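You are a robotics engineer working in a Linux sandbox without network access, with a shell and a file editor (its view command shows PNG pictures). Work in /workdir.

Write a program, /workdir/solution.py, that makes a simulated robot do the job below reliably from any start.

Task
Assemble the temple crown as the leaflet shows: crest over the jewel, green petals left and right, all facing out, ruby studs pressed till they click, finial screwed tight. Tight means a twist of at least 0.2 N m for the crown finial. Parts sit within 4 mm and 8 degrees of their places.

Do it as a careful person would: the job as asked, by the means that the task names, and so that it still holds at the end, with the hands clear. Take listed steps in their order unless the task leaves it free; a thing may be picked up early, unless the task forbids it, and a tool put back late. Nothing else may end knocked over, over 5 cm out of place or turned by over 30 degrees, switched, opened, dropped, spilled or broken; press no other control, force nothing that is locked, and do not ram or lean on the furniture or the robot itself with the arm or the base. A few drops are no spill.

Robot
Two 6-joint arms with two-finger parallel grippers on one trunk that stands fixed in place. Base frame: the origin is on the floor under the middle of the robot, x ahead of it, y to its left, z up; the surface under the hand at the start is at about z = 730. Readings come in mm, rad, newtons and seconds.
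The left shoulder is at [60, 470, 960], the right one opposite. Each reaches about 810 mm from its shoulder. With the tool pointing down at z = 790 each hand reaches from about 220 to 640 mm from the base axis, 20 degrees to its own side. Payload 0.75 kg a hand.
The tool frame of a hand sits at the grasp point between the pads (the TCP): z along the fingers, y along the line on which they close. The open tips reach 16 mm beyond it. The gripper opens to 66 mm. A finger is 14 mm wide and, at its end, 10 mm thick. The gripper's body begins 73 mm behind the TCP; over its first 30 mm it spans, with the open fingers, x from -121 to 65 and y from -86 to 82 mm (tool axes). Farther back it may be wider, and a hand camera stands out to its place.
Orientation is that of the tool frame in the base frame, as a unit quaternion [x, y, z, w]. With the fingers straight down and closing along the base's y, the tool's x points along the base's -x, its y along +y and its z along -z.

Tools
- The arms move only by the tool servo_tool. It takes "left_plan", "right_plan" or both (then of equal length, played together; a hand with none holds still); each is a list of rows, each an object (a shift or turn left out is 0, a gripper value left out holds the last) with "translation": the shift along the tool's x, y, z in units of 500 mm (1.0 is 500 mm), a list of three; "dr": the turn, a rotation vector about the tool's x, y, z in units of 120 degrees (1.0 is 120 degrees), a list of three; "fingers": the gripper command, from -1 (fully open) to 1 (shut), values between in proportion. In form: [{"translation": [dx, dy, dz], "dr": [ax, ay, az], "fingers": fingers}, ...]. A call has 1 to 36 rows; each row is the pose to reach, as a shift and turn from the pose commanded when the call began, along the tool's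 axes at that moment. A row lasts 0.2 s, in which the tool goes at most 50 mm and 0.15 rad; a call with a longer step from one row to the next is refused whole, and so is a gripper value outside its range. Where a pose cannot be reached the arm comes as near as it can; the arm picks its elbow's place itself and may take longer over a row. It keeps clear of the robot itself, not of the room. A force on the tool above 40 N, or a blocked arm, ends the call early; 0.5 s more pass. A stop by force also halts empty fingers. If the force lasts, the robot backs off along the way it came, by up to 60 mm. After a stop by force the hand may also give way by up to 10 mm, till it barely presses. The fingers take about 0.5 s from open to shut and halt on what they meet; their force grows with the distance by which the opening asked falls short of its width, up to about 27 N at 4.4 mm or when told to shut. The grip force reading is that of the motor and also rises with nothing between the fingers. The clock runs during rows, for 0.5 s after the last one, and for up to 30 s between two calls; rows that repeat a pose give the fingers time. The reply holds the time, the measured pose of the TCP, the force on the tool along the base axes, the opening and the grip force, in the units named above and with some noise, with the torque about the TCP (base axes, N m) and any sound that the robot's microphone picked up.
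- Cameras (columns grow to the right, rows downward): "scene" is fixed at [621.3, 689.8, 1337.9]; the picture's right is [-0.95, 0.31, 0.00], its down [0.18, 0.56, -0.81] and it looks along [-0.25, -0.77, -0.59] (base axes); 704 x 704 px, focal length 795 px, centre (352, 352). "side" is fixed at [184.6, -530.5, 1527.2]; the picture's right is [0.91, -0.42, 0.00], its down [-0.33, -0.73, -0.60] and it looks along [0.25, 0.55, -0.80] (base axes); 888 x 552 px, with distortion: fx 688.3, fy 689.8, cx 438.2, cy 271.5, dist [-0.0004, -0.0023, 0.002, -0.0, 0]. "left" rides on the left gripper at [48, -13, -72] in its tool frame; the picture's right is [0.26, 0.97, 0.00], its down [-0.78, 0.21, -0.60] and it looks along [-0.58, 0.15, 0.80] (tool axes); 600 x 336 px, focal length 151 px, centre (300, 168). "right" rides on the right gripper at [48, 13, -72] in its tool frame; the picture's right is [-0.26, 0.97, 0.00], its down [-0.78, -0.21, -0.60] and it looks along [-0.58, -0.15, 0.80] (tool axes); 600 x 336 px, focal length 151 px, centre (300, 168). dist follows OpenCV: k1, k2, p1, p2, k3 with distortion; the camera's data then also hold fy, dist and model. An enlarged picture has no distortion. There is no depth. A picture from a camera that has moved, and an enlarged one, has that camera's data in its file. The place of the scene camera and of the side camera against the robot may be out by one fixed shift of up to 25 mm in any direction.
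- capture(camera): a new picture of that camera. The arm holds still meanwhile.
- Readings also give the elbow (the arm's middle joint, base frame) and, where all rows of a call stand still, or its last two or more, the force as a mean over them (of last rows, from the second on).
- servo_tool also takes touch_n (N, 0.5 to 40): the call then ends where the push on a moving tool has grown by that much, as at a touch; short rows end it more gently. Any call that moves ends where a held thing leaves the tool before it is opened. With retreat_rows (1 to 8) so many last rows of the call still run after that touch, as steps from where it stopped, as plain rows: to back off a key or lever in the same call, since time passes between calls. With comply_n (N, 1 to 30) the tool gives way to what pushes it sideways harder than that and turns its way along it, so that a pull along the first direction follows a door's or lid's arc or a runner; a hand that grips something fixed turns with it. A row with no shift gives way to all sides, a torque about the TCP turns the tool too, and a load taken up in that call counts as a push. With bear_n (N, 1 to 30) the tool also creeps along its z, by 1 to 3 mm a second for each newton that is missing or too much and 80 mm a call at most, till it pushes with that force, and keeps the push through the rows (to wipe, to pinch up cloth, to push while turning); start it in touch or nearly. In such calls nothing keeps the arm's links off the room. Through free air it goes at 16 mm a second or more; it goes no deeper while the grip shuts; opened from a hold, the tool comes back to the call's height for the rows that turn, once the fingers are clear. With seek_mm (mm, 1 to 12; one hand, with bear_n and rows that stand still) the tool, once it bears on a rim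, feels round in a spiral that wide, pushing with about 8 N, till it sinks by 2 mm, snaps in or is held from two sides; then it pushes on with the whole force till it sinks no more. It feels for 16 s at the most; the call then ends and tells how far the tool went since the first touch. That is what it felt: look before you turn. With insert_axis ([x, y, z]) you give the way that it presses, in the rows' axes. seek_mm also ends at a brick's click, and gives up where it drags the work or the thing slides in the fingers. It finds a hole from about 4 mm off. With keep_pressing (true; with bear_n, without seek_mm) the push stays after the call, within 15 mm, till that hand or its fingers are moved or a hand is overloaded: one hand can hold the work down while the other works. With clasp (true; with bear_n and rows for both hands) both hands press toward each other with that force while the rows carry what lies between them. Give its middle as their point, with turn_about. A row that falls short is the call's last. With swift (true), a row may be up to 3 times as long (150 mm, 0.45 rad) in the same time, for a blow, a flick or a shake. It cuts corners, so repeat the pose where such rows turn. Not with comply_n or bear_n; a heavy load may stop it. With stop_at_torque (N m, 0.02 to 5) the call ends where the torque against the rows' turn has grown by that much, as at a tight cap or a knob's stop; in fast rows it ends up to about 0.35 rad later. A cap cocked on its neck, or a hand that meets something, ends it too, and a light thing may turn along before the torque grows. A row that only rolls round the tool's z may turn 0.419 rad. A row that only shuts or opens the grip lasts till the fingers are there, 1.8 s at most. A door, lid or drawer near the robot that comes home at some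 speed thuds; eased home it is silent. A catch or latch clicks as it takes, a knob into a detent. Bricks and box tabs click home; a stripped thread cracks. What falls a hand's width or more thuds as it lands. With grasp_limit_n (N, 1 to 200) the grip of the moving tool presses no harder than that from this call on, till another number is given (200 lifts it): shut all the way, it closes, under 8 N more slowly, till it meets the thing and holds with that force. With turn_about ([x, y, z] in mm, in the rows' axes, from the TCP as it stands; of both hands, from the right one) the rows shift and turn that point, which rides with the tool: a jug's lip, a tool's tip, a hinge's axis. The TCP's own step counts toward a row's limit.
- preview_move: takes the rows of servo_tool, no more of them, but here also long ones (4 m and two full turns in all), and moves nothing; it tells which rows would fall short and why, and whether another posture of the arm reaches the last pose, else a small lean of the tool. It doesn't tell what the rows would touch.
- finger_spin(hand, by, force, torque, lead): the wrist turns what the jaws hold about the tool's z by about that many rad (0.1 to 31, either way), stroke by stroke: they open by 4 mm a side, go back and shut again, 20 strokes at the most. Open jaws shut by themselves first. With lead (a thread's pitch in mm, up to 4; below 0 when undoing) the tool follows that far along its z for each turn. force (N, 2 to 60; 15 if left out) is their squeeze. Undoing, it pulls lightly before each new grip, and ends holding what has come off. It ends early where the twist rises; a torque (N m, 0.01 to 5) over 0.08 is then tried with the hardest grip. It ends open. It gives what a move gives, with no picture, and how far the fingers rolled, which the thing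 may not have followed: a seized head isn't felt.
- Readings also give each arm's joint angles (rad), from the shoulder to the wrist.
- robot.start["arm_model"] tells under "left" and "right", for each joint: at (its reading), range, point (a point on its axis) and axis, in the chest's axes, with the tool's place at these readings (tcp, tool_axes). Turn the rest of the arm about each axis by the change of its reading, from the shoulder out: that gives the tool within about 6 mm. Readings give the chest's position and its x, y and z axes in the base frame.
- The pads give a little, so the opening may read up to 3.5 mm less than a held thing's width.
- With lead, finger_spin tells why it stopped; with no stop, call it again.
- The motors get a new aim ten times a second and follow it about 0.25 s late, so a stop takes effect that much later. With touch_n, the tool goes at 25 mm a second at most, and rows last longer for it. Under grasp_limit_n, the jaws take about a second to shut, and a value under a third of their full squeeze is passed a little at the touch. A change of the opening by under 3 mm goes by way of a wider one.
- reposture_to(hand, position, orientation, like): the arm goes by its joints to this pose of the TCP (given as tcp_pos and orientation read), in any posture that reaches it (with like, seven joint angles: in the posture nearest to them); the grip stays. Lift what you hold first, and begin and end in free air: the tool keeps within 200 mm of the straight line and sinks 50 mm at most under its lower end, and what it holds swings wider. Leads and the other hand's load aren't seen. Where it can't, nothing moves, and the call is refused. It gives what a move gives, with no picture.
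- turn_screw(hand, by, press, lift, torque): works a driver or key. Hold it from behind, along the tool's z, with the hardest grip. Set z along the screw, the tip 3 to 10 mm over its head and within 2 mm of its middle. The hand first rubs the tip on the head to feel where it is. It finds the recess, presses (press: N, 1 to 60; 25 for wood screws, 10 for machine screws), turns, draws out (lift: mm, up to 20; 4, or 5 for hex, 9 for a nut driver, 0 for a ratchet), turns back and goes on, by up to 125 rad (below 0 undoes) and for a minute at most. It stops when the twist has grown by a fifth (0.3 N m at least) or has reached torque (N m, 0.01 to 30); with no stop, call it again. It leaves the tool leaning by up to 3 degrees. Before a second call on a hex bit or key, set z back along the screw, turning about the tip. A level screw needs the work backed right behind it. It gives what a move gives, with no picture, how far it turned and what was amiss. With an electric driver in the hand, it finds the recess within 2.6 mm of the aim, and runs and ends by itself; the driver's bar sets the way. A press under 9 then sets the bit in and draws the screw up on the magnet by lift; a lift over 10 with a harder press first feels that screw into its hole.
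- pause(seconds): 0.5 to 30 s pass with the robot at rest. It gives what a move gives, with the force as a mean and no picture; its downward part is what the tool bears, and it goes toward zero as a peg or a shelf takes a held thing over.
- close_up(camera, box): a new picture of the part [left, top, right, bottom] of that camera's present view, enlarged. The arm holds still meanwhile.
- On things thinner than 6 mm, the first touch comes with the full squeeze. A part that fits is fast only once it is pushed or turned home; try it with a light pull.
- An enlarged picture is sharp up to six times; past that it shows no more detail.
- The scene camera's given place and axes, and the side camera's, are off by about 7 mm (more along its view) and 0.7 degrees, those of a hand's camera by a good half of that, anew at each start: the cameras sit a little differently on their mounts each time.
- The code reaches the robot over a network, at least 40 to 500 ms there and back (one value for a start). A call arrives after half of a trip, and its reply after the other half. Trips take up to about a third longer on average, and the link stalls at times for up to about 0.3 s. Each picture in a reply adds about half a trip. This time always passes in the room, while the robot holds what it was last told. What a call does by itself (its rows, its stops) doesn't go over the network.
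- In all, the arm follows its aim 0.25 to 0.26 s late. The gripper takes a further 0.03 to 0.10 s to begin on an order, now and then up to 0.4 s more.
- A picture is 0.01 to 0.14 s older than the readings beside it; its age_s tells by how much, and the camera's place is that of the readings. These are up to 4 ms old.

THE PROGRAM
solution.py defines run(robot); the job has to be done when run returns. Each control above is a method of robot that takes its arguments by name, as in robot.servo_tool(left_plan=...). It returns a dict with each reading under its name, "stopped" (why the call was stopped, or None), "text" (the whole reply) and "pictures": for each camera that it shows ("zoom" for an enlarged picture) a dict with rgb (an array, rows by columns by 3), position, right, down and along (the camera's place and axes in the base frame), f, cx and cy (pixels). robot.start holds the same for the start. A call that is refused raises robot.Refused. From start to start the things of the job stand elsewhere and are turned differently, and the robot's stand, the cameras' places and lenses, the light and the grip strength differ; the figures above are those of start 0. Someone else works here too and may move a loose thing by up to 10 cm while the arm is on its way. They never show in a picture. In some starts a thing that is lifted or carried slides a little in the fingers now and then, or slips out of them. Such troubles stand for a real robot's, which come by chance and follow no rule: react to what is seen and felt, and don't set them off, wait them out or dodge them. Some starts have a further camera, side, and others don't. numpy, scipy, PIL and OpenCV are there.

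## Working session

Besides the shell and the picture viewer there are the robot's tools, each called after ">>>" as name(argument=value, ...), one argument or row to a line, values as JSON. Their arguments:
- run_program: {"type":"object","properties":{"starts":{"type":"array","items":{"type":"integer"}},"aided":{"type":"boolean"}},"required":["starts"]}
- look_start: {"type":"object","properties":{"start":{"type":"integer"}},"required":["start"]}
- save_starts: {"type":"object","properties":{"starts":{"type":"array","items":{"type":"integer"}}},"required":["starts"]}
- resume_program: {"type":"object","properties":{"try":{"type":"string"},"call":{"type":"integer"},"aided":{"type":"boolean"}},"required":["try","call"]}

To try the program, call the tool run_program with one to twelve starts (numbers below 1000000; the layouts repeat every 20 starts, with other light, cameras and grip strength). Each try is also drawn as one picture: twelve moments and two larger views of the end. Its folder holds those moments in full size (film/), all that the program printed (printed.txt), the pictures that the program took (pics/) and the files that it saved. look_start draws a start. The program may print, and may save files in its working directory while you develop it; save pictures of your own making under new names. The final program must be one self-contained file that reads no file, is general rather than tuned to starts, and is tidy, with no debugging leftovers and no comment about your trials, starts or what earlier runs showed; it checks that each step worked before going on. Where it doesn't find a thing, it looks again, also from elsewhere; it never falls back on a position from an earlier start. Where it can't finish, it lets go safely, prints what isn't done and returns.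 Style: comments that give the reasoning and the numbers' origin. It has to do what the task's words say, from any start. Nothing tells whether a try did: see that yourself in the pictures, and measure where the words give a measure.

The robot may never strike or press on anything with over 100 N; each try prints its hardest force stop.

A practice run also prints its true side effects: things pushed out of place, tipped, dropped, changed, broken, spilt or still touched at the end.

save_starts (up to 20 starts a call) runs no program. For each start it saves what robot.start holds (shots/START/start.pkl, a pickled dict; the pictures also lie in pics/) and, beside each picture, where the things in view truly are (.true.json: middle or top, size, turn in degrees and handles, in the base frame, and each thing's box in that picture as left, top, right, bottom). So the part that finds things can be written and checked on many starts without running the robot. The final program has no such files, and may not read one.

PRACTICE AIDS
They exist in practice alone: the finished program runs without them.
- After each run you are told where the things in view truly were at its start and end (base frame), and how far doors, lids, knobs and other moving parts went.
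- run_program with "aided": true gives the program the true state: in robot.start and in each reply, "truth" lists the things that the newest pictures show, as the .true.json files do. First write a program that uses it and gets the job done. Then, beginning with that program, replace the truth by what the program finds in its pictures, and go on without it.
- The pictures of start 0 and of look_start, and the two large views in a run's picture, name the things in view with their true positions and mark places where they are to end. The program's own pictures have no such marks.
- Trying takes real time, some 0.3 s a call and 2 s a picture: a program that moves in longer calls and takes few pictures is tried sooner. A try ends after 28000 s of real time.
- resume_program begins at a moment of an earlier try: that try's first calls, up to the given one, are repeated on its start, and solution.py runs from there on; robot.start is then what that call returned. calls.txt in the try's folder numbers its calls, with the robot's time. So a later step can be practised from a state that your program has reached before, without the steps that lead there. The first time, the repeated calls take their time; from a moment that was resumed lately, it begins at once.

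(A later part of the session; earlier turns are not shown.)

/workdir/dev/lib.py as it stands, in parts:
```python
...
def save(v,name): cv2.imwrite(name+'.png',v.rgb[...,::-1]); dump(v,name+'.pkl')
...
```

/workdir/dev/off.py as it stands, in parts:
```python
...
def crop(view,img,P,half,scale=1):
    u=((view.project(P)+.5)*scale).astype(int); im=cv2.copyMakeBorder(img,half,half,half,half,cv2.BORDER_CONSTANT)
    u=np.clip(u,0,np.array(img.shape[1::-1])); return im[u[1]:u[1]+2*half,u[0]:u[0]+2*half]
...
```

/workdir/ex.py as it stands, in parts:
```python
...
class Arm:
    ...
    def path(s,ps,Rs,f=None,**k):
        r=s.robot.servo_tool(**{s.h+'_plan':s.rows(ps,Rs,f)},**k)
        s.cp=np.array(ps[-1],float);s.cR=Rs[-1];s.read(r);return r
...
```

>>> run_program(
  starts=[154,146,140,142,144,148,155,141,145,152,143,157],
  aided=false,
)

```text
start 154: the program ran to its end; ended at 2425 s after 1271 calls; force stops 0; side effects: none; picture: runs/030_start154/film.png
truly, at the start (base frame, mm): red petal middle [342.0, -126.0, 780.0], turned -90.0 degrees; green petal middle [342.0, -196.0, 780.0], turned -90.0 degrees; red petal middle [342.0, -266.0, 780.0], turned -90.0 degrees; red petal middle [412.0, -126.0, 780.0], turned -90.0 degrees; red petal middle [412.0, -196.0, 780.0], turned -90.0 degrees; green petal middle [412.0, -266.0, 780.0], turned -90.0 degrees; gold crest middle [492.0, -136.0, 791.0], turned -90.0 degrees; halo middle [567.0, -251.0, 828.0], turned -90.0 degrees; wide tier middle [381.0, 284.0, 773.0], turned -105.0 degrees; round tier middle [423.0, 476.0, 746.0], turned -153.0 degrees; beaded ring middle [583.0, 235.0, 751.0], turned 116.0 degrees; small tier middle [299.0, 380.0, 758.0], turned -93.0 degrees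; ruby stud middle [522.0, 74.0, 760.0], turned -90.0 degrees; ruby stud middle [522.0, 24.0, 760.0], turned -90.0 degrees; ruby stud middle [522.0, -26.0, 760.0], turned -90.0 degrees; ruby stud middle [572.0, 74.0, 760.0], turned -90.0 degrees
truly, at the end (base frame, mm): red petal middle [426.0, 68.0, 796.0], turned 136.0 degrees; green petal middle [391.0, -21.0, 796.0], turned 0.0 degrees; red petal middle [354.0, -6.0, 796.0], turned -44.0 degrees; red petal middle [353.0, 67.0, 796.0], turned -134.0 degrees; red petal middle [427.0, -5.0, 796.0], turned 46.0 degrees; green petal middle [390.0, 83.0, 796.0], turned -179.0 degrees; gold crest middle [338.0, 31.0, 807.0], turned -89.0 degrees; halo middle [442.0, 31.0, 844.0], turned 90.0 degrees; wide tier middle [391.0, 31.0, 809.0], turned 90.0 degrees; round tier middle [390.0, 31.0, 853.0], turned 80.0 degrees; beaded ring middle [390.0, 31.0, 875.0], turned 87.0 degrees; small tier middle [390.0, 31.0, 895.0], turned 96.0 degrees; ruby stud middle [391.0, 64.0, 822.0], turned -99.0 degrees; ruby stud middle [362.0, 48.0, 822.0], turned -93.0 degrees; ruby stud middle [362.0, 15.0, 822.0], turned -70.0 degrees; ruby stud middle [419.0, 48.0, 822.0], turned 161.0 degrees
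Trouble with the finial: the finial isn't where it should be.
The crown is assembled: its studs have clicked, and its finial has borne 0.25 N m.

start 146: the program ran to its end; ended at 2124 s after 1274 calls; force stops 0; side effects: none; picture: runs/030_start146/film.png
truly, at the start (base frame, mm): red petal middle [342.0, -126.0, 780.0], turned -90.0 degrees; green petal middle [342.0, -196.0, 780.0], turned -90.0 degrees; red petal middle [342.0, -266.0, 780.0], turned -90.0 degrees; red petal middle [412.0, -126.0, 780.0], turned -90.0 degrees; red petal middle [412.0, -196.0, 780.0], turned -90.0 degrees; green petal middle [412.0, -266.0, 780.0], turned -90.0 degrees; gold crest middle [492.0, -136.0, 791.0], turned -90.0 degrees; halo middle [567.0, -251.0, 828.0], turned -90.0 degrees; wide tier middle [366.0, 161.0, 773.0], turned 75.0 degrees; round tier middle [315.0, 299.0, 761.0], turned 91.0 degrees; beaded ring middle [388.0, 331.0, 751.0], turned 160.0 degrees; small tier middle [547.0, -69.0, 758.0], turned -91.0 degrees; ruby stud middle [522.0, 74.0, 760.0], turned -90.0 degrees; ruby stud middle [522.0, 24.0, 760.0], turned -90.0 degrees; ruby stud middle [522.0, -26.0, 760.0], turned -90.0 degrees; ruby stud middle [572.0, 74.0, 760.0], turned -90.0 degrees
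truly, at the end (base frame, mm): red petal middle [426.0, 63.0, 796.0], turned 135.0 degrees; green petal middle [390.0, -25.0, 796.0], turned 2.0 degrees; red petal middle [353.0, -10.0, 796.0], turned -45.0 degrees; red petal middle [353.0, 63.0, 796.0], turned -135.0 degrees; red petal middle [426.0, -10.0, 796.0], turned 45.0 degrees; green petal middle [389.0, 79.0, 796.0], turned -180.0 degrees; gold crest middle [337.0, 26.0, 807.0], turned -90.0 degrees; halo middle [442.0, 26.0, 844.0], turned 90.0 degrees; wide tier middle [389.0, 27.0, 809.0], turned 32.0 degrees; round tier middle [390.0, 26.0, 853.0], turned -155.0 degrees; beaded ring middle [389.0, 27.0, 875.0], turned -87.0 degrees; small tier middle [390.0, 27.0, 895.0], turned -121.0 degrees; ruby stud middle [360.0, 42.0, 822.0], turned -108.0 degrees; ruby stud middle [388.0, 60.0, 822.0], turned -130.0 degrees; ruby stud middle [361.0, 9.0, 822.0], turned -69.0 degrees; ruby stud middle [417.0, 44.0, 822.0], turned 162.0 degrees
The crown is assembled: its studs have clicked, and its finial has borne 0.25 N m.

start 140: the program ran to its end; ended at 1778 s after 1163 calls; force stops 0; side effects: none; picture: runs/030_start140/film.png
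truly, at the start (base frame, mm): red petal middle [342.0, -176.0, 780.0], turned -90.0 degrees; green petal middle [342.0, -246.0, 780.0], turned -90.0 degrees; red petal middle [342.0, -316.0, 780.0], turned -90.0 degrees; red petal middle [412.0, -176.0, 780.0], turned -90.0 degrees; red petal middle [412.0, -246.0, 780.0], turned -90.0 degrees; green petal middle [412.0, -316.0, 780.0], turned -90.0 degrees; gold crest middle [492.0, -186.0, 791.0], turned -90.0 degrees; halo middle [567.0, -301.0, 828.0], turned -90.0 degrees; wide tier middle [447.0, 105.0, 773.0], turned -7.0 degrees; round tier middle [314.0, 336.0, 761.0], turned 153.0 degrees; beaded ring middle [535.0, 222.0, 751.0], turned 102.0 degrees; small tier middle [493.0, 327.0, 758.0], turned 6.0 degrees; ruby stud middle [522.0, 24.0, 760.0], turned -90.0 degrees; ruby stud middle [522.0, -26.0, 760.0], turned -90.0 degrees; ruby stud middle [522.0, -76.0, 760.0], turned -90.0 degrees; ruby stud middle [572.0, 24.0, 760.0], turned -90.0 degrees
truly, at the end (base frame, mm): red petal middle [429.0, -70.0, 796.0], turned 44.0 degrees; green petal middle [392.0, -85.0, 796.0], turned -1.0 degrees; red petal middle [430.0, 3.0, 796.0], turned 134.0 degrees; red petal middle [355.0, -69.0, 796.0], turned -46.0 degrees; red petal middle [357.0, 4.0, 796.0], turned -136.0 degrees; green petal middle [394.0, 19.0, 796.0], turned 179.0 degrees; gold crest middle [341.0, -32.0, 807.0], turned -91.0 degrees; halo middle [445.0, -34.0, 844.0], turned 89.0 degrees; wide tier middle [393.0, -33.0, 809.0], turned -32.0 degrees; round tier middle [392.0, -33.0, 853.0], turned -15.0 degrees; beaded ring middle [392.0, -33.0, 875.0], turned 49.0 degrees; small tier middle [393.0, -33.0, 895.0], turned -117.0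 degrees; ruby stud middle [365.0, -16.0, 822.0], turned -111.0 degrees; ruby stud middle [421.0, -51.0, 822.0], turned -8.0 degrees; ruby stud middle [364.0, -49.0, 822.0], turned -72.0 degrees; ruby stud middle [422.0, -18.0, 822.0], turned -176.0 degrees
The crown is assembled: its studs have clicked, and its finial has borne 0.24 N m.

start 142: the program ran to its end; ended at 1725 s after 1166 calls; force stops 0; side effects: none; picture: runs/030_start142/film.png
truly, at the start (base frame, mm): red petal middle [342.0, -176.0, 780.0], turned -90.0 degrees; green petal middle [342.0, -246.0, 780.0], turned -90.0 degrees; red petal middle [342.0, -316.0, 780.0], turned -90.0 degrees; red petal middle [412.0, -176.0, 780.0], turned -90.0 degrees; red petal middle [412.0, -246.0, 780.0], turned -90.0 degrees; green petal middle [412.0, -316.0, 780.0], turned -90.0 degrees; gold crest middle [492.0, -186.0, 791.0], turned -90.0 degrees; halo middle [567.0, -301.0, 828.0], turned -90.0 degrees; wide tier middle [405.0, 122.0, 773.0], turned 178.0 degrees; round tier middle [370.0, 220.0, 761.0], turned 70.0 degrees; beaded ring middle [596.0, 191.0, 751.0], turned 0.0 degrees; small tier middle [411.0, 414.0, 743.0], turned 132.0 degrees; ruby stud middle [522.0, 24.0, 760.0], turned -90.0 degrees; ruby stud middle [522.0, -26.0, 760.0], turned -90.0 degrees; ruby stud middle [522.0, -76.0, 760.0], turned -90.0 degrees; ruby stud middle [572.0, 24.0, 760.0], turned -90.0 degrees
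truly, at the end (base frame, mm): red petal middle [348.0, -65.0, 796.0], turned -49.0 degrees; green petal middle [383.0, -83.0, 796.0], turned -4.0 degrees; red petal middle [427.0, 2.0, 796.0], turned 131.0 degrees; red petal middle [421.0, -71.0, 796.0], turned 40.0 degrees; red petal middle [354.0, 8.0, 796.0], turned -139.0 degrees; green petal middle [392.0, 20.0, 796.0], turned 176.0 degrees; gold crest middle [336.0, -27.0, 807.0], turned -95.0 degrees; halo middle [439.0, -36.0, 844.0], turned 85.0 degrees; wide tier middle [387.0, -31.0, 809.0], turned -152.0 degrees; round tier middle [387.0, -31.0, 853.0], turned -59.0 degrees; beaded ring middle [388.0, -32.0, 875.0], turned -34.0 degrees; small tier middle [387.0, -31.0, 895.0], turned -76.0 degrees; ruby stud middle [389.0, 2.0, 822.0], turned -132.0 degrees; ruby stud middle [358.0, -46.0, 822.0], turned -81.0 degrees; ruby stud middle [359.0, -13.0, 822.0], turned 166.0 degrees; ruby stud middle [416.0, -16.0, 822.0], turned 156.0 degrees
The crown is assembled: its studs have clicked, and its finial has borne 0.28 N m.

start 144: the program ran to its end; ended at 2078 s after 1231 calls; force stops 0; side effects: none; picture: runs/030_start144/film.png
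truly, at the start (base frame, mm): red petal middle [342.0, -176.0, 780.0], turned -90.0 degrees; green petal middle [342.0, -246.0, 780.0], turned -90.0 degrees; red petal middle [342.0, -316.0, 780.0], turned -90.0 degrees; red petal middle [412.0, -176.0, 780.0], turned -90.0 degrees; red petal middle [412.0, -246.0, 780.0], turned -90.0 degrees; green petal middle [412.0, -316.0, 780.0], turned -90.0 degrees; gold crest middle [492.0, -186.0, 791.0], turned -90.0 degrees; halo middle [567.0, -301.0, 828.0], turned -90.0 degrees; wide tier middle [487.0, 337.0, 773.0], turned 151.0 degrees; round tier middle [313.0, 204.0, 761.0], turned 43.0 degrees; beaded ring middle [496.0, 217.0, 751.0], turned -21.0 degrees; small tier middle [590.0, 75.0, 758.0], turned -26.0 degrees; ruby stud middle [522.0, 24.0, 760.0], turned -90.0 degrees; ruby stud middle [522.0, -26.0, 760.0], turned -90.0 degrees; ruby stud middle [522.0, -76.0, 760.0], turned -90.0 degrees; ruby stud middle [572.0, 24.0, 760.0], turned -90.0 degrees
truly, at the end (base frame, mm): red petal middle [351.0, -65.0, 796.0], turned -47.0 degrees; green petal middle [387.0, -82.0, 796.0], turned -2.0 degrees; red petal middle [427.0, 4.0, 796.0], turned 133.0 degrees; red petal middle [424.0, -68.0, 796.0], turned 43.0 degrees; red petal middle [354.0, 8.0, 796.0], turned -137.0 degrees; green petal middle [391.0, 21.0, 796.0], turned 178.0 degrees; gold crest middle [337.0, -29.0, 807.0], turned -93.0 degrees; halo middle [441.0, -32.0, 844.0], turned 88.0 degrees; wide tier middle [389.0, -30.0, 809.0], turned 151.0 degrees; round tier middle [389.0, -30.0, 853.0], turned -85.0 degrees; beaded ring middle [389.0, -30.0, 875.0], turned -14.0 degrees; small tier middle [389.0, -31.0, 895.0], turned 157.0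 degrees; ruby stud middle [388.0, 3.0, 822.0], turned -130.0 degrees; ruby stud middle [361.0, -47.0, 822.0], turned -77.0 degrees; ruby stud middle [360.0, -14.0, 822.0], turned -180.0 degrees; ruby stud middle [417.0, -13.0, 822.0], turned -175.0 degrees
Trouble with the finial: the finial has slipped out of the fingers.
Trouble with the finial: the right arm was stopped on its way.
The crown is assembled: its studs have clicked, and its finial has borne 0.26 N m.

start 148: the program ran to its end; ended at 1934 s after 1255 calls; force stops 0; side effects: none; picture: runs/030_start148/film.png
truly, at the start (base frame, mm): red petal middle [342.0, -176.0, 780.0], turned -90.0 degrees; green petal middle [342.0, -246.0, 780.0], turned -90.0 degrees; red petal middle [342.0, -316.0, 780.0], turned -90.0 degrees; red petal middle [412.0, -176.0, 780.0], turned -90.0 degrees; red petal middle [412.0, -246.0, 780.0], turned -90.0 degrees; green petal middle [412.0, -316.0, 780.0], turned -90.0 degrees; gold crest middle [492.0, -186.0, 791.0], turned -90.0 degrees; halo middle [567.0, -301.0, 828.0], turned -90.0 degrees; wide tier middle [339.0, 146.0, 773.0], turned -64.0 degrees; round tier middle [523.0, 336.0, 761.0], turned -169.0 degrees; beaded ring middle [427.0, 362.0, 744.0], turned -147.0 degrees; small tier middle [395.0, 258.0, 758.0], turned 2.0 degrees; ruby stud middle [522.0, 24.0, 760.0], turned -90.0 degrees; ruby stud middle [522.0, -26.0, 760.0], turned -90.0 degrees; ruby stud middle [522.0, -76.0, 760.0], turned -90.0 degrees; ruby stud middle [572.0, 24.0, 760.0], turned -90.0 degrees
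truly, at the end (base frame, mm): red petal middle [354.0, -61.0, 796.0], turned -47.0 degrees; green petal middle [390.0, -77.0, 796.0], turned -2.0 degrees; red petal middle [427.0, -63.0, 796.0], turned 44.0 degrees; red petal middle [356.0, 12.0, 796.0], turned -137.0 degrees; red petal middle [429.0, 10.0, 796.0], turned 133.0 degrees; green petal middle [393.0, 26.0, 796.0], turned 178.0 degrees; gold crest middle [339.0, -24.0, 807.0], turned -92.0 degrees; halo middle [443.0, -27.0, 844.0], turned 88.0 degrees; wide tier middle [391.0, -26.0, 809.0], turned -33.0 degrees; round tier middle [391.0, -25.0, 853.0], turned 126.0 degrees; beaded ring middle [391.0, -26.0, 875.0], turned 43.0 degrees; small tier middle [391.0, -26.0, 895.0], turned -138.0 degrees; ruby stud middle [392.0, 7.0, 822.0], turned -124.0 degrees; ruby stud middle [361.0, -41.0, 822.0], turned -72.0 degrees; ruby stud middle [363.0, -8.0, 822.0], turned 174.0 degrees; ruby stud middle [420.0, -11.0, 822.0], turned -112.0 degrees
Trouble with the ruby stud: the ruby stud sits askew in the fingers.
The crown is assembled: its studs have clicked, and its finial has borne 0.27 N m.

start 155: the program ran to its end; ended at 2152 s after 1215 calls; force stops 0; side effects: none; picture: runs/030_start155/film.png
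truly, at the start (base frame, mm): red petal middle [342.0, -176.0, 780.0], turned -90.0 degrees; green petal middle [342.0, -246.0, 780.0], turned -90.0 degrees; red petal middle [342.0, -316.0, 780.0], turned -90.0 degrees; red petal middle [412.0, -176.0, 780.0], turned -90.0 degrees; red petal middle [412.0, -246.0, 780.0], turned -90.0 degrees; green petal middle [412.0, -316.0, 780.0], turned -90.0 degrees; gold crest middle [492.0, -186.0, 791.0], turned -90.0 degrees; halo middle [567.0, -301.0, 828.0], turned -90.0 degrees; wide tier middle [474.0, 209.0, 773.0], turned -14.0 degrees; round tier middle [311.0, 325.0, 761.0], turned 69.0 degrees; beaded ring middle [581.0, 157.0, 751.0], turned 27.0 degrees; small tier middle [548.0, 316.0, 758.0], turned -144.0 degrees; ruby stud middle [522.0, 24.0, 760.0], turned -90.0 degrees; ruby stud middle [522.0, -26.0, 760.0], turned -90.0 degrees; ruby stud middle [522.0, -76.0, 760.0], turned -90.0 degrees; ruby stud middle [572.0, 24.0, 760.0], turned -90.0 degrees
truly, at the end (base frame, mm): red petal middle [351.0, -64.0, 796.0], turned -47.0 degrees; green petal middle [387.0, -80.0, 796.0], turned -2.0 degrees; red petal middle [424.0, -66.0, 796.0], turned 43.0 degrees; red petal middle [355.0, 10.0, 796.0], turned -137.0 degrees; red petal middle [427.0, 7.0, 796.0], turned 133.0 degrees; green petal middle [392.0, 23.0, 796.0], turned 178.0 degrees; gold crest middle [338.0, -26.0, 807.0], turned -93.0 degrees; halo middle [441.0, -31.0, 844.0], turned 88.0 degrees; wide tier middle [389.0, -29.0, 809.0], turned -93.0 degrees; round tier middle [390.0, -28.0, 853.0], turned -165.0 degrees; beaded ring middle [390.0, -28.0, 875.0], turned -7.0 degrees; small tier middle [390.0, -28.0, 895.0], turned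 -149.0 degrees; ruby stud middle [419.0, -13.0, 822.0], turned -151.0 degrees; ruby stud middle [360.0, -44.0, 822.0], turned -78.0 degrees; ruby stud middle [361.0, -11.0, 822.0], turned 175.0 degrees; ruby stud middle [391.0, 4.0, 822.0], turned -132.0 degrees
Trouble with the finial: the finial isn't where it should be.
Trouble with the finial: the finial isn't where it should be.
Trouble with the finial: the finial isn't where it should be.
The crown is assembled: its studs have clicked, and its finial has borne 0.26 N m.

start 141: the program ran to its end; ended at 2251 s after 1262 calls; force stops 0; side effects: none; picture: runs/030_start141/film.png
truly, at the start (base frame, mm): red petal middle [292.0, -126.0, 780.0], turned -90.0 degrees; green petal middle [292.0, -196.0, 780.0], turned -90.0 degrees; red petal middle [292.0, -266.0, 780.0], turned -90.0 degrees; red petal middle [362.0, -126.0, 780.0], turned -90.0 degrees; red petal middle [362.0, -196.0, 780.0], turned -90.0 degrees; green petal middle [362.0, -266.0, 780.0], turned -90.0 degrees; gold crest middle [442.0, -136.0, 791.0], turned -90.0 degrees; halo middle [517.0, -251.0, 828.0], turned -90.0 degrees; wide tier middle [347.0, 150.0, 773.0], turned 173.0 degrees; round tier middle [412.0, 263.0, 761.0], turned 126.0 degrees; beaded ring middle [491.0, 304.0, 751.0], turned -68.0 degrees; small tier middle [429.0, 443.0, 743.0], turned -76.0 degrees; ruby stud middle [472.0, 74.0, 760.0], turned -90.0 degrees; ruby stud middle [472.0, 24.0, 760.0], turned -90.0 degrees; ruby stud middle [472.0, -26.0, 760.0], turned -90.0 degrees; ruby stud middle [522.0, 74.0, 760.0], turned -90.0 degrees
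truly, at the end (base frame, mm): red petal middle [377.0, 64.0, 796.0], turned 134.0 degrees; green petal middle [338.0, -24.0, 796.0], turned -2.0 degrees; red petal middle [302.0, -8.0, 796.0], turned -47.0 degrees; red petal middle [304.0, 65.0, 796.0], turned -137.0 degrees; red petal middle [375.0, -10.0, 796.0], turned 43.0 degrees; green petal middle [341.0, 80.0, 796.0], turned 179.0 degrees; gold crest middle [288.0, 29.0, 807.0], turned -92.0 degrees; halo middle [392.0, 27.0, 844.0], turned 89.0 degrees; wide tier middle [339.0, 28.0, 809.0], turned -151.0 degrees; round tier middle [340.0, 28.0, 853.0], turned -152.0 degrees; beaded ring middle [340.0, 28.0, 875.0], turned 22.0 degrees; small tier middle [340.0, 28.0, 895.0], turned 140.0 degrees; ruby stud middle [340.0, 61.0, 822.0], turned -139.0 degrees; ruby stud middle [311.0, 45.0, 822.0], turned -102.0 degrees; ruby stud middle [311.0, 12.0, 822.0], turned -80.0 degrees; ruby stud middle [339.0, -5.0, 822.0], turned 41.0 degrees
The crown is assembled: its studs have clicked, and its finial has borne 0.24 N m.

start 145: the program ran to its end; ended at 1897 s after 1116 calls; force stops 0; side effects: none; picture: runs/030_start145/film.png
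truly, at the start (base frame, mm): red petal middle [292.0, -226.0, 780.0], turned -90.0 degrees; green petal middle [292.0, -296.0, 780.0], turned -90.0 degrees; red petal middle [292.0, -366.0, 780.0], turned -90.0 degrees; red petal middle [362.0, -226.0, 780.0], turned -90.0 degrees; red petal middle [362.0, -296.0, 780.0], turned -90.0 degrees; green petal middle [362.0, -366.0, 780.0], turned -90.0 degrees; gold crest middle [442.0, -236.0, 791.0], turned -90.0 degrees; halo middle [517.0, -351.0, 828.0], turned -90.0 degrees; wide tier middle [315.0, 70.0, 773.0], turned -140.0 degrees; round tier middle [402.0, 324.0, 746.0], turned -165.0 degrees; beaded ring middle [400.0, 243.0, 751.0], turned -79.0 degrees; small tier middle [539.0, 180.0, 758.0], turned 70.0 degrees; ruby stud middle [472.0, -26.0, 760.0], turned -90.0 degrees; ruby stud middle [472.0, -76.0, 760.0], turned -90.0 degrees; ruby stud middle [472.0, -126.0, 760.0], turned -90.0 degrees; ruby stud middle [522.0, -26.0, 760.0], turned -90.0 degrees
truly, at the end (base frame, mm): red petal middle [305.0, -112.0, 796.0], turned -46.0 degrees; green petal middle [342.0, -128.0, 796.0], turned -1.0 degrees; red petal middle [306.0, -39.0, 796.0], turned -136.0 degrees; red petal middle [378.0, -113.0, 796.0], turned 44.0 degrees; red petal middle [379.0, -41.0, 796.0], turned 134.0 degrees; green petal middle [343.0, -25.0, 796.0], turned 179.0 degrees; gold crest middle [290.0, -76.0, 807.0], turned -91.0 degrees; halo middle [394.0, -78.0, 844.0], turned 88.0 degrees; wide tier middle [342.0, -77.0, 809.0], turned 87.0 degrees; round tier middle [342.0, -76.0, 853.0], turned 54.0 degrees; beaded ring middle [342.0, -76.0, 875.0], turned -22.0 degrees; small tier middle [342.0, -76.0, 895.0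], turned 71.0 degrees; ruby stud middle [369.0, -95.0, 822.0], turned -1.0 degrees; ruby stud middle [312.0, -92.0, 822.0], turned -79.0 degrees; ruby stud middle [314.0, -59.0, 822.0], turned 177.0 degrees; ruby stud middle [344.0, -44.0, 822.0], turned 145.0 degrees
The crown is assembled: its studs have clicked, and its finial has borne 0.25 N m.

start 152: the program ran to its end; ended at 2049 s after 1141 calls; force stops 0; side effects: none; picture: runs/030_start152/film.png
truly, at the start (base frame, mm): red petal middle [342.0, -226.0, 780.0], turned -90.0 degrees; green petal middle [342.0, -296.0, 780.0], turned -90.0 degrees; red petal middle [342.0, -366.0, 780.0], turned -90.0 degrees; red petal middle [412.0, -226.0, 780.0], turned -90.0 degrees; red petal middle [412.0, -296.0, 780.0], turned -90.0 degrees; green petal middle [412.0, -366.0, 780.0], turned -90.0 degrees; gold crest middle [492.0, -236.0, 791.0], turned -90.0 degrees; halo middle [567.0, -351.0, 828.0], turned -90.0 degrees; wide tier middle [437.0, 324.0, 767.0], turned 102.0 degrees; round tier middle [344.0, 120.0, 761.0], turned 109.0 degrees; beaded ring middle [572.0, 146.0, 751.0], turned -78.0 degrees; small tier middle [470.0, 168.0, 758.0], turned -72.0 degrees; ruby stud middle [522.0, -26.0, 760.0], turned -90.0 degrees; ruby stud middle [522.0, -76.0, 760.0], turned -90.0 degrees; ruby stud middle [522.0, -126.0, 760.0], turned -90.0 degrees; ruby stud middle [572.0, -26.0, 760.0], turned -90.0 degrees
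truly, at the end (base frame, mm): red petal middle [355.0, -117.0, 796.0], turned -46.0 degrees; green petal middle [391.0, -133.0, 796.0], turned -2.0 degrees; red petal middle [428.0, -118.0, 796.0], turned 44.0 degrees; red petal middle [356.0, -44.0, 796.0], turned -136.0 degrees; red petal middle [429.0, -45.0, 796.0], turned 134.0 degrees; green petal middle [393.0, -29.0, 796.0], turned 178.0 degrees; gold crest middle [340.0, -79.0, 807.0], turned -91.0 degrees; halo middle [444.0, -82.0, 844.0], turned 88.0 degrees; wide tier middle [392.0, -81.0, 809.0], turned -30.0 degrees; round tier middle [392.0, -81.0, 853.0], turned 13.0 degrees; beaded ring middle [392.0, -81.0, 875.0], turned -78.0 degrees; small tier middle [392.0, -81.0, 895.0], turned -158.0 degrees; ruby stud middle [420.0, -98.0, 822.0], turned -1.0 degrees; ruby stud middle [363.0, -65.0, 822.0], turned 160.0 degrees; ruby stud middle [392.0, -48.0, 822.0], turned 138.0 degrees; ruby stud middle [420.0, -65.0, 822.0], turned 110.0 degrees
The crown is assembled: its studs have clicked, and its finial has borne 0.27 N m.

start 143: the program ran to its end; ended at 2240 s after 1176 calls; force stops 0; side effects: none; picture: runs/030_start143/film.png
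truly, at the start (base frame, mm): red petal middle [292.0, -126.0, 780.0], turned -90.0 degrees; green petal middle [292.0, -196.0, 780.0], turned -90.0 degrees; red petal middle [292.0, -266.0, 780.0], turned -90.0 degrees; red petal middle [362.0, -126.0, 780.0], turned -90.0 degrees; red petal middle [362.0, -196.0, 780.0], turned -90.0 degrees; green petal middle [362.0, -266.0, 780.0], turned -90.0 degrees; gold crest middle [442.0, -136.0, 791.0], turned -90.0 degrees; halo middle [517.0, -251.0, 828.0], turned -90.0 degrees; wide tier middle [314.0, 192.0, 773.0], turned -61.0 degrees; round tier middle [467.0, 379.0, 761.0], turned -24.0 degrees; beaded ring middle [549.0, 115.0, 751.0], turned -91.0 degrees; small tier middle [562.0, -84.0, 758.0], turned -60.0 degrees; ruby stud middle [472.0, 74.0, 760.0], turned -90.0 degrees; ruby stud middle [472.0, 24.0, 760.0], turned -90.0 degrees; ruby stud middle [472.0, -26.0, 760.0], turned -90.0 degrees; ruby stud middle [522.0, 74.0, 760.0], turned -90.0 degrees
truly, at the end (base frame, mm): red petal middle [376.0, 61.0, 796.0], turned 134.0 degrees; green petal middle [339.0, -27.0, 796.0], turned -1.0 degrees; red petal middle [303.0, -12.0, 796.0], turned -45.0 degrees; red petal middle [303.0, 62.0, 796.0], turned -136.0 degrees; red petal middle [375.0, -12.0, 796.0], turned 44.0 degrees; green petal middle [340.0, 76.0, 796.0], turned 179.0 degrees; gold crest middle [288.0, 25.0, 807.0], turned -91.0 degrees; halo middle [392.0, 24.0, 844.0], turned 89.0 degrees; wide tier middle [340.0, 24.0, 809.0], turned -34.0 degrees; round tier middle [340.0, 24.0, 853.0], turned 167.0 degrees; beaded ring middle [340.0, 24.0, 875.0], turned 160.0 degrees; small tier middle [340.0, 25.0, 895.0], turned -72.0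 degrees; ruby stud middle [342.0, 57.0, 822.0], turned -142.0 degrees; ruby stud middle [312.0, 43.0, 822.0], turned -105.0 degrees; ruby stud middle [310.0, 10.0, 822.0], turned -93.0 degrees; ruby stud middle [369.0, 39.0, 822.0], turned 171.0 degrees
The crown is assembled: its studs have clicked, and its finial has borne 0.25 N m.

start 157: the program ran to its end; ended at 2139 s after 1130 calls; force stops 0; side effects: none; picture: runs/030_start157/film.png
truly, at the start (base frame, mm): red petal middle [342.0, -176.0, 780.0], turned -90.0 degrees; green petal middle [342.0, -246.0, 780.0], turned -90.0 degrees; red petal middle [342.0, -316.0, 780.0], turned -90.0 degrees; red petal middle [412.0, -176.0, 780.0], turned -90.0 degrees; red petal middle [412.0, -246.0, 780.0], turned -90.0 degrees; green petal middle [412.0, -316.0, 780.0], turned -90.0 degrees; gold crest middle [492.0, -186.0, 791.0], turned -90.0 degrees; halo middle [567.0, -301.0, 828.0], turned -90.0 degrees; wide tier middle [334.0, 118.0, 773.0], turned -177.0 degrees; round tier middle [528.0, 177.0, 761.0], turned 119.0 degrees; beaded ring middle [413.0, 240.0, 751.0], turned -175.0 degrees; small tier middle [456.0, 359.0, 751.0], turned -108.0 degrees; ruby stud middle [522.0, 24.0, 760.0], turned -90.0 degrees; ruby stud middle [522.0, -26.0, 760.0], turned -90.0 degrees; ruby stud middle [522.0, -76.0, 760.0], turned -90.0 degrees; ruby stud middle [572.0, 24.0, 760.0], turned -90.0 degrees
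truly, at the end (base frame, mm): red petal middle [351.0, -64.0, 796.0], turned -45.0 degrees; green petal middle [388.0, -79.0, 796.0], turned 1.0 degrees; red petal middle [424.0, -65.0, 796.0], turned 45.0 degrees; red petal middle [351.0, 9.0, 796.0], turned -135.0 degrees; red petal middle [425.0, 9.0, 796.0], turned 135.0 degrees; green petal middle [387.0, 24.0, 796.0], turned -180.0 degrees; gold crest middle [335.0, -28.0, 807.0], turned -90.0 degrees; halo middle [440.0, -28.0, 844.0], turned 90.0 degrees; wide tier middle [387.0, -28.0, 809.0], turned -152.0 degrees; round tier middle [388.0, -28.0, 853.0], turned 84.0 degrees; beaded ring middle [388.0, -28.0, 875.0], turned -102.0 degrees; small tier middle [388.0, -28.0, 895.0], turned 90.0 degrees; ruby stud middle [388.0, 5.0, 822.0], turned -122.0 degrees; ruby stud middle [358.0, -44.0, 822.0], turned -90.0 degrees; ruby stud middle [359.0, -11.0, 822.0], turned 164.0 degrees; ruby stud middle [416.0, -12.0, 822.0], turned -173.0 degrees
The crown is assembled: its studs have clicked, and its finial has borne 0.25 N m.
```

View /workdir/runs/030_start144/film.png

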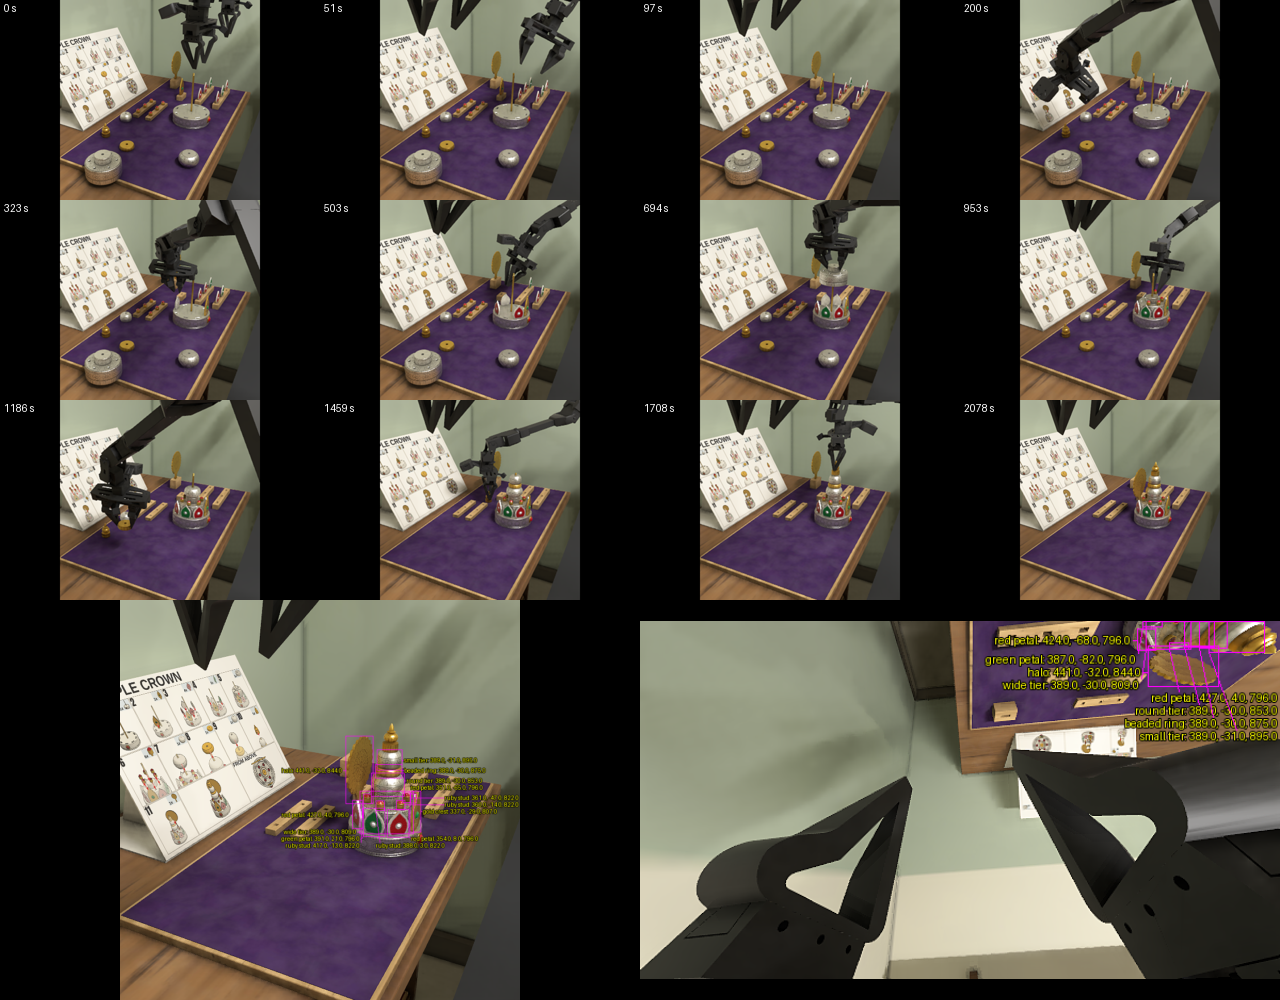

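```bash
cd /workdir; ls runs/030_start144 runs/030_start144/film; ls runs/030_start144/pics | wc -l; ls runs/030_start144/pics | tail -5; grep -n -i -E "stop|thud|heard" runs/030_start144/calls.txt | cut -c1-260 | head -30; head -3 runs/030_start144/calls.txt | cut -c1-300
```

```text
runs/030_start144:
calls.txt
film
film.png
pics
printed.txt
solution.py

runs/030_start144/film:
00_0s.png
01_51s.png
02_97s.png
03_200s.png
04_323s.png
05_503s.png
06_694s.png
07_953s.png
08_1186s.png
09_1459s.png
10_1708s.png
11_2078s.png
604
973_zoom.png
974_zoom.json
974_zoom.png
978_zoom.json
978_zoom.png
1 0.2 s capture
2 9.9 s servo_tool
3 14.1 s servo_tool
```

```bash
cd /workdir && cat > t78.py <<'EOF'
import sys,glob,re,json,os,numpy as np
from PIL import Image,ImageDraw
run=sys.argv[1]; ds=sorted(glob.glob(f'runs/{run}_start*'))
def pics(d): return sorted(glob.glob(d+'/pics/*_zoom.png'),key=lambda f:int(os.path.basename(f).split('_')[0]))
for part in (0,1):
    dd=ds[6*part:6*part+6]
    if not dd: break
    W=Image.new('RGB',(1500,270*len(dd)))
    for r,d in enumerate(dd):
        x=0
        for f in pics(d)[-4:]:
            im=Image.open(f).convert('RGB'); im=im.resize((int(im.width*270/im.height),270),Image.LANCZOS)
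            if im.width>380: im=im.crop(((im.width-380)//2,0,(im.width+380)//2,270))
            ImageDraw.Draw(im).text((3,3),d.split('start')[1]+' '+os.path.basename(f)[:-9],fill=(255,255,0)); W.paste(im,(x,270*r)); x+=im.width
    W.save(f'v/end{part}.png')
EOF
python t78.py 030
```

```text
(no output)
```

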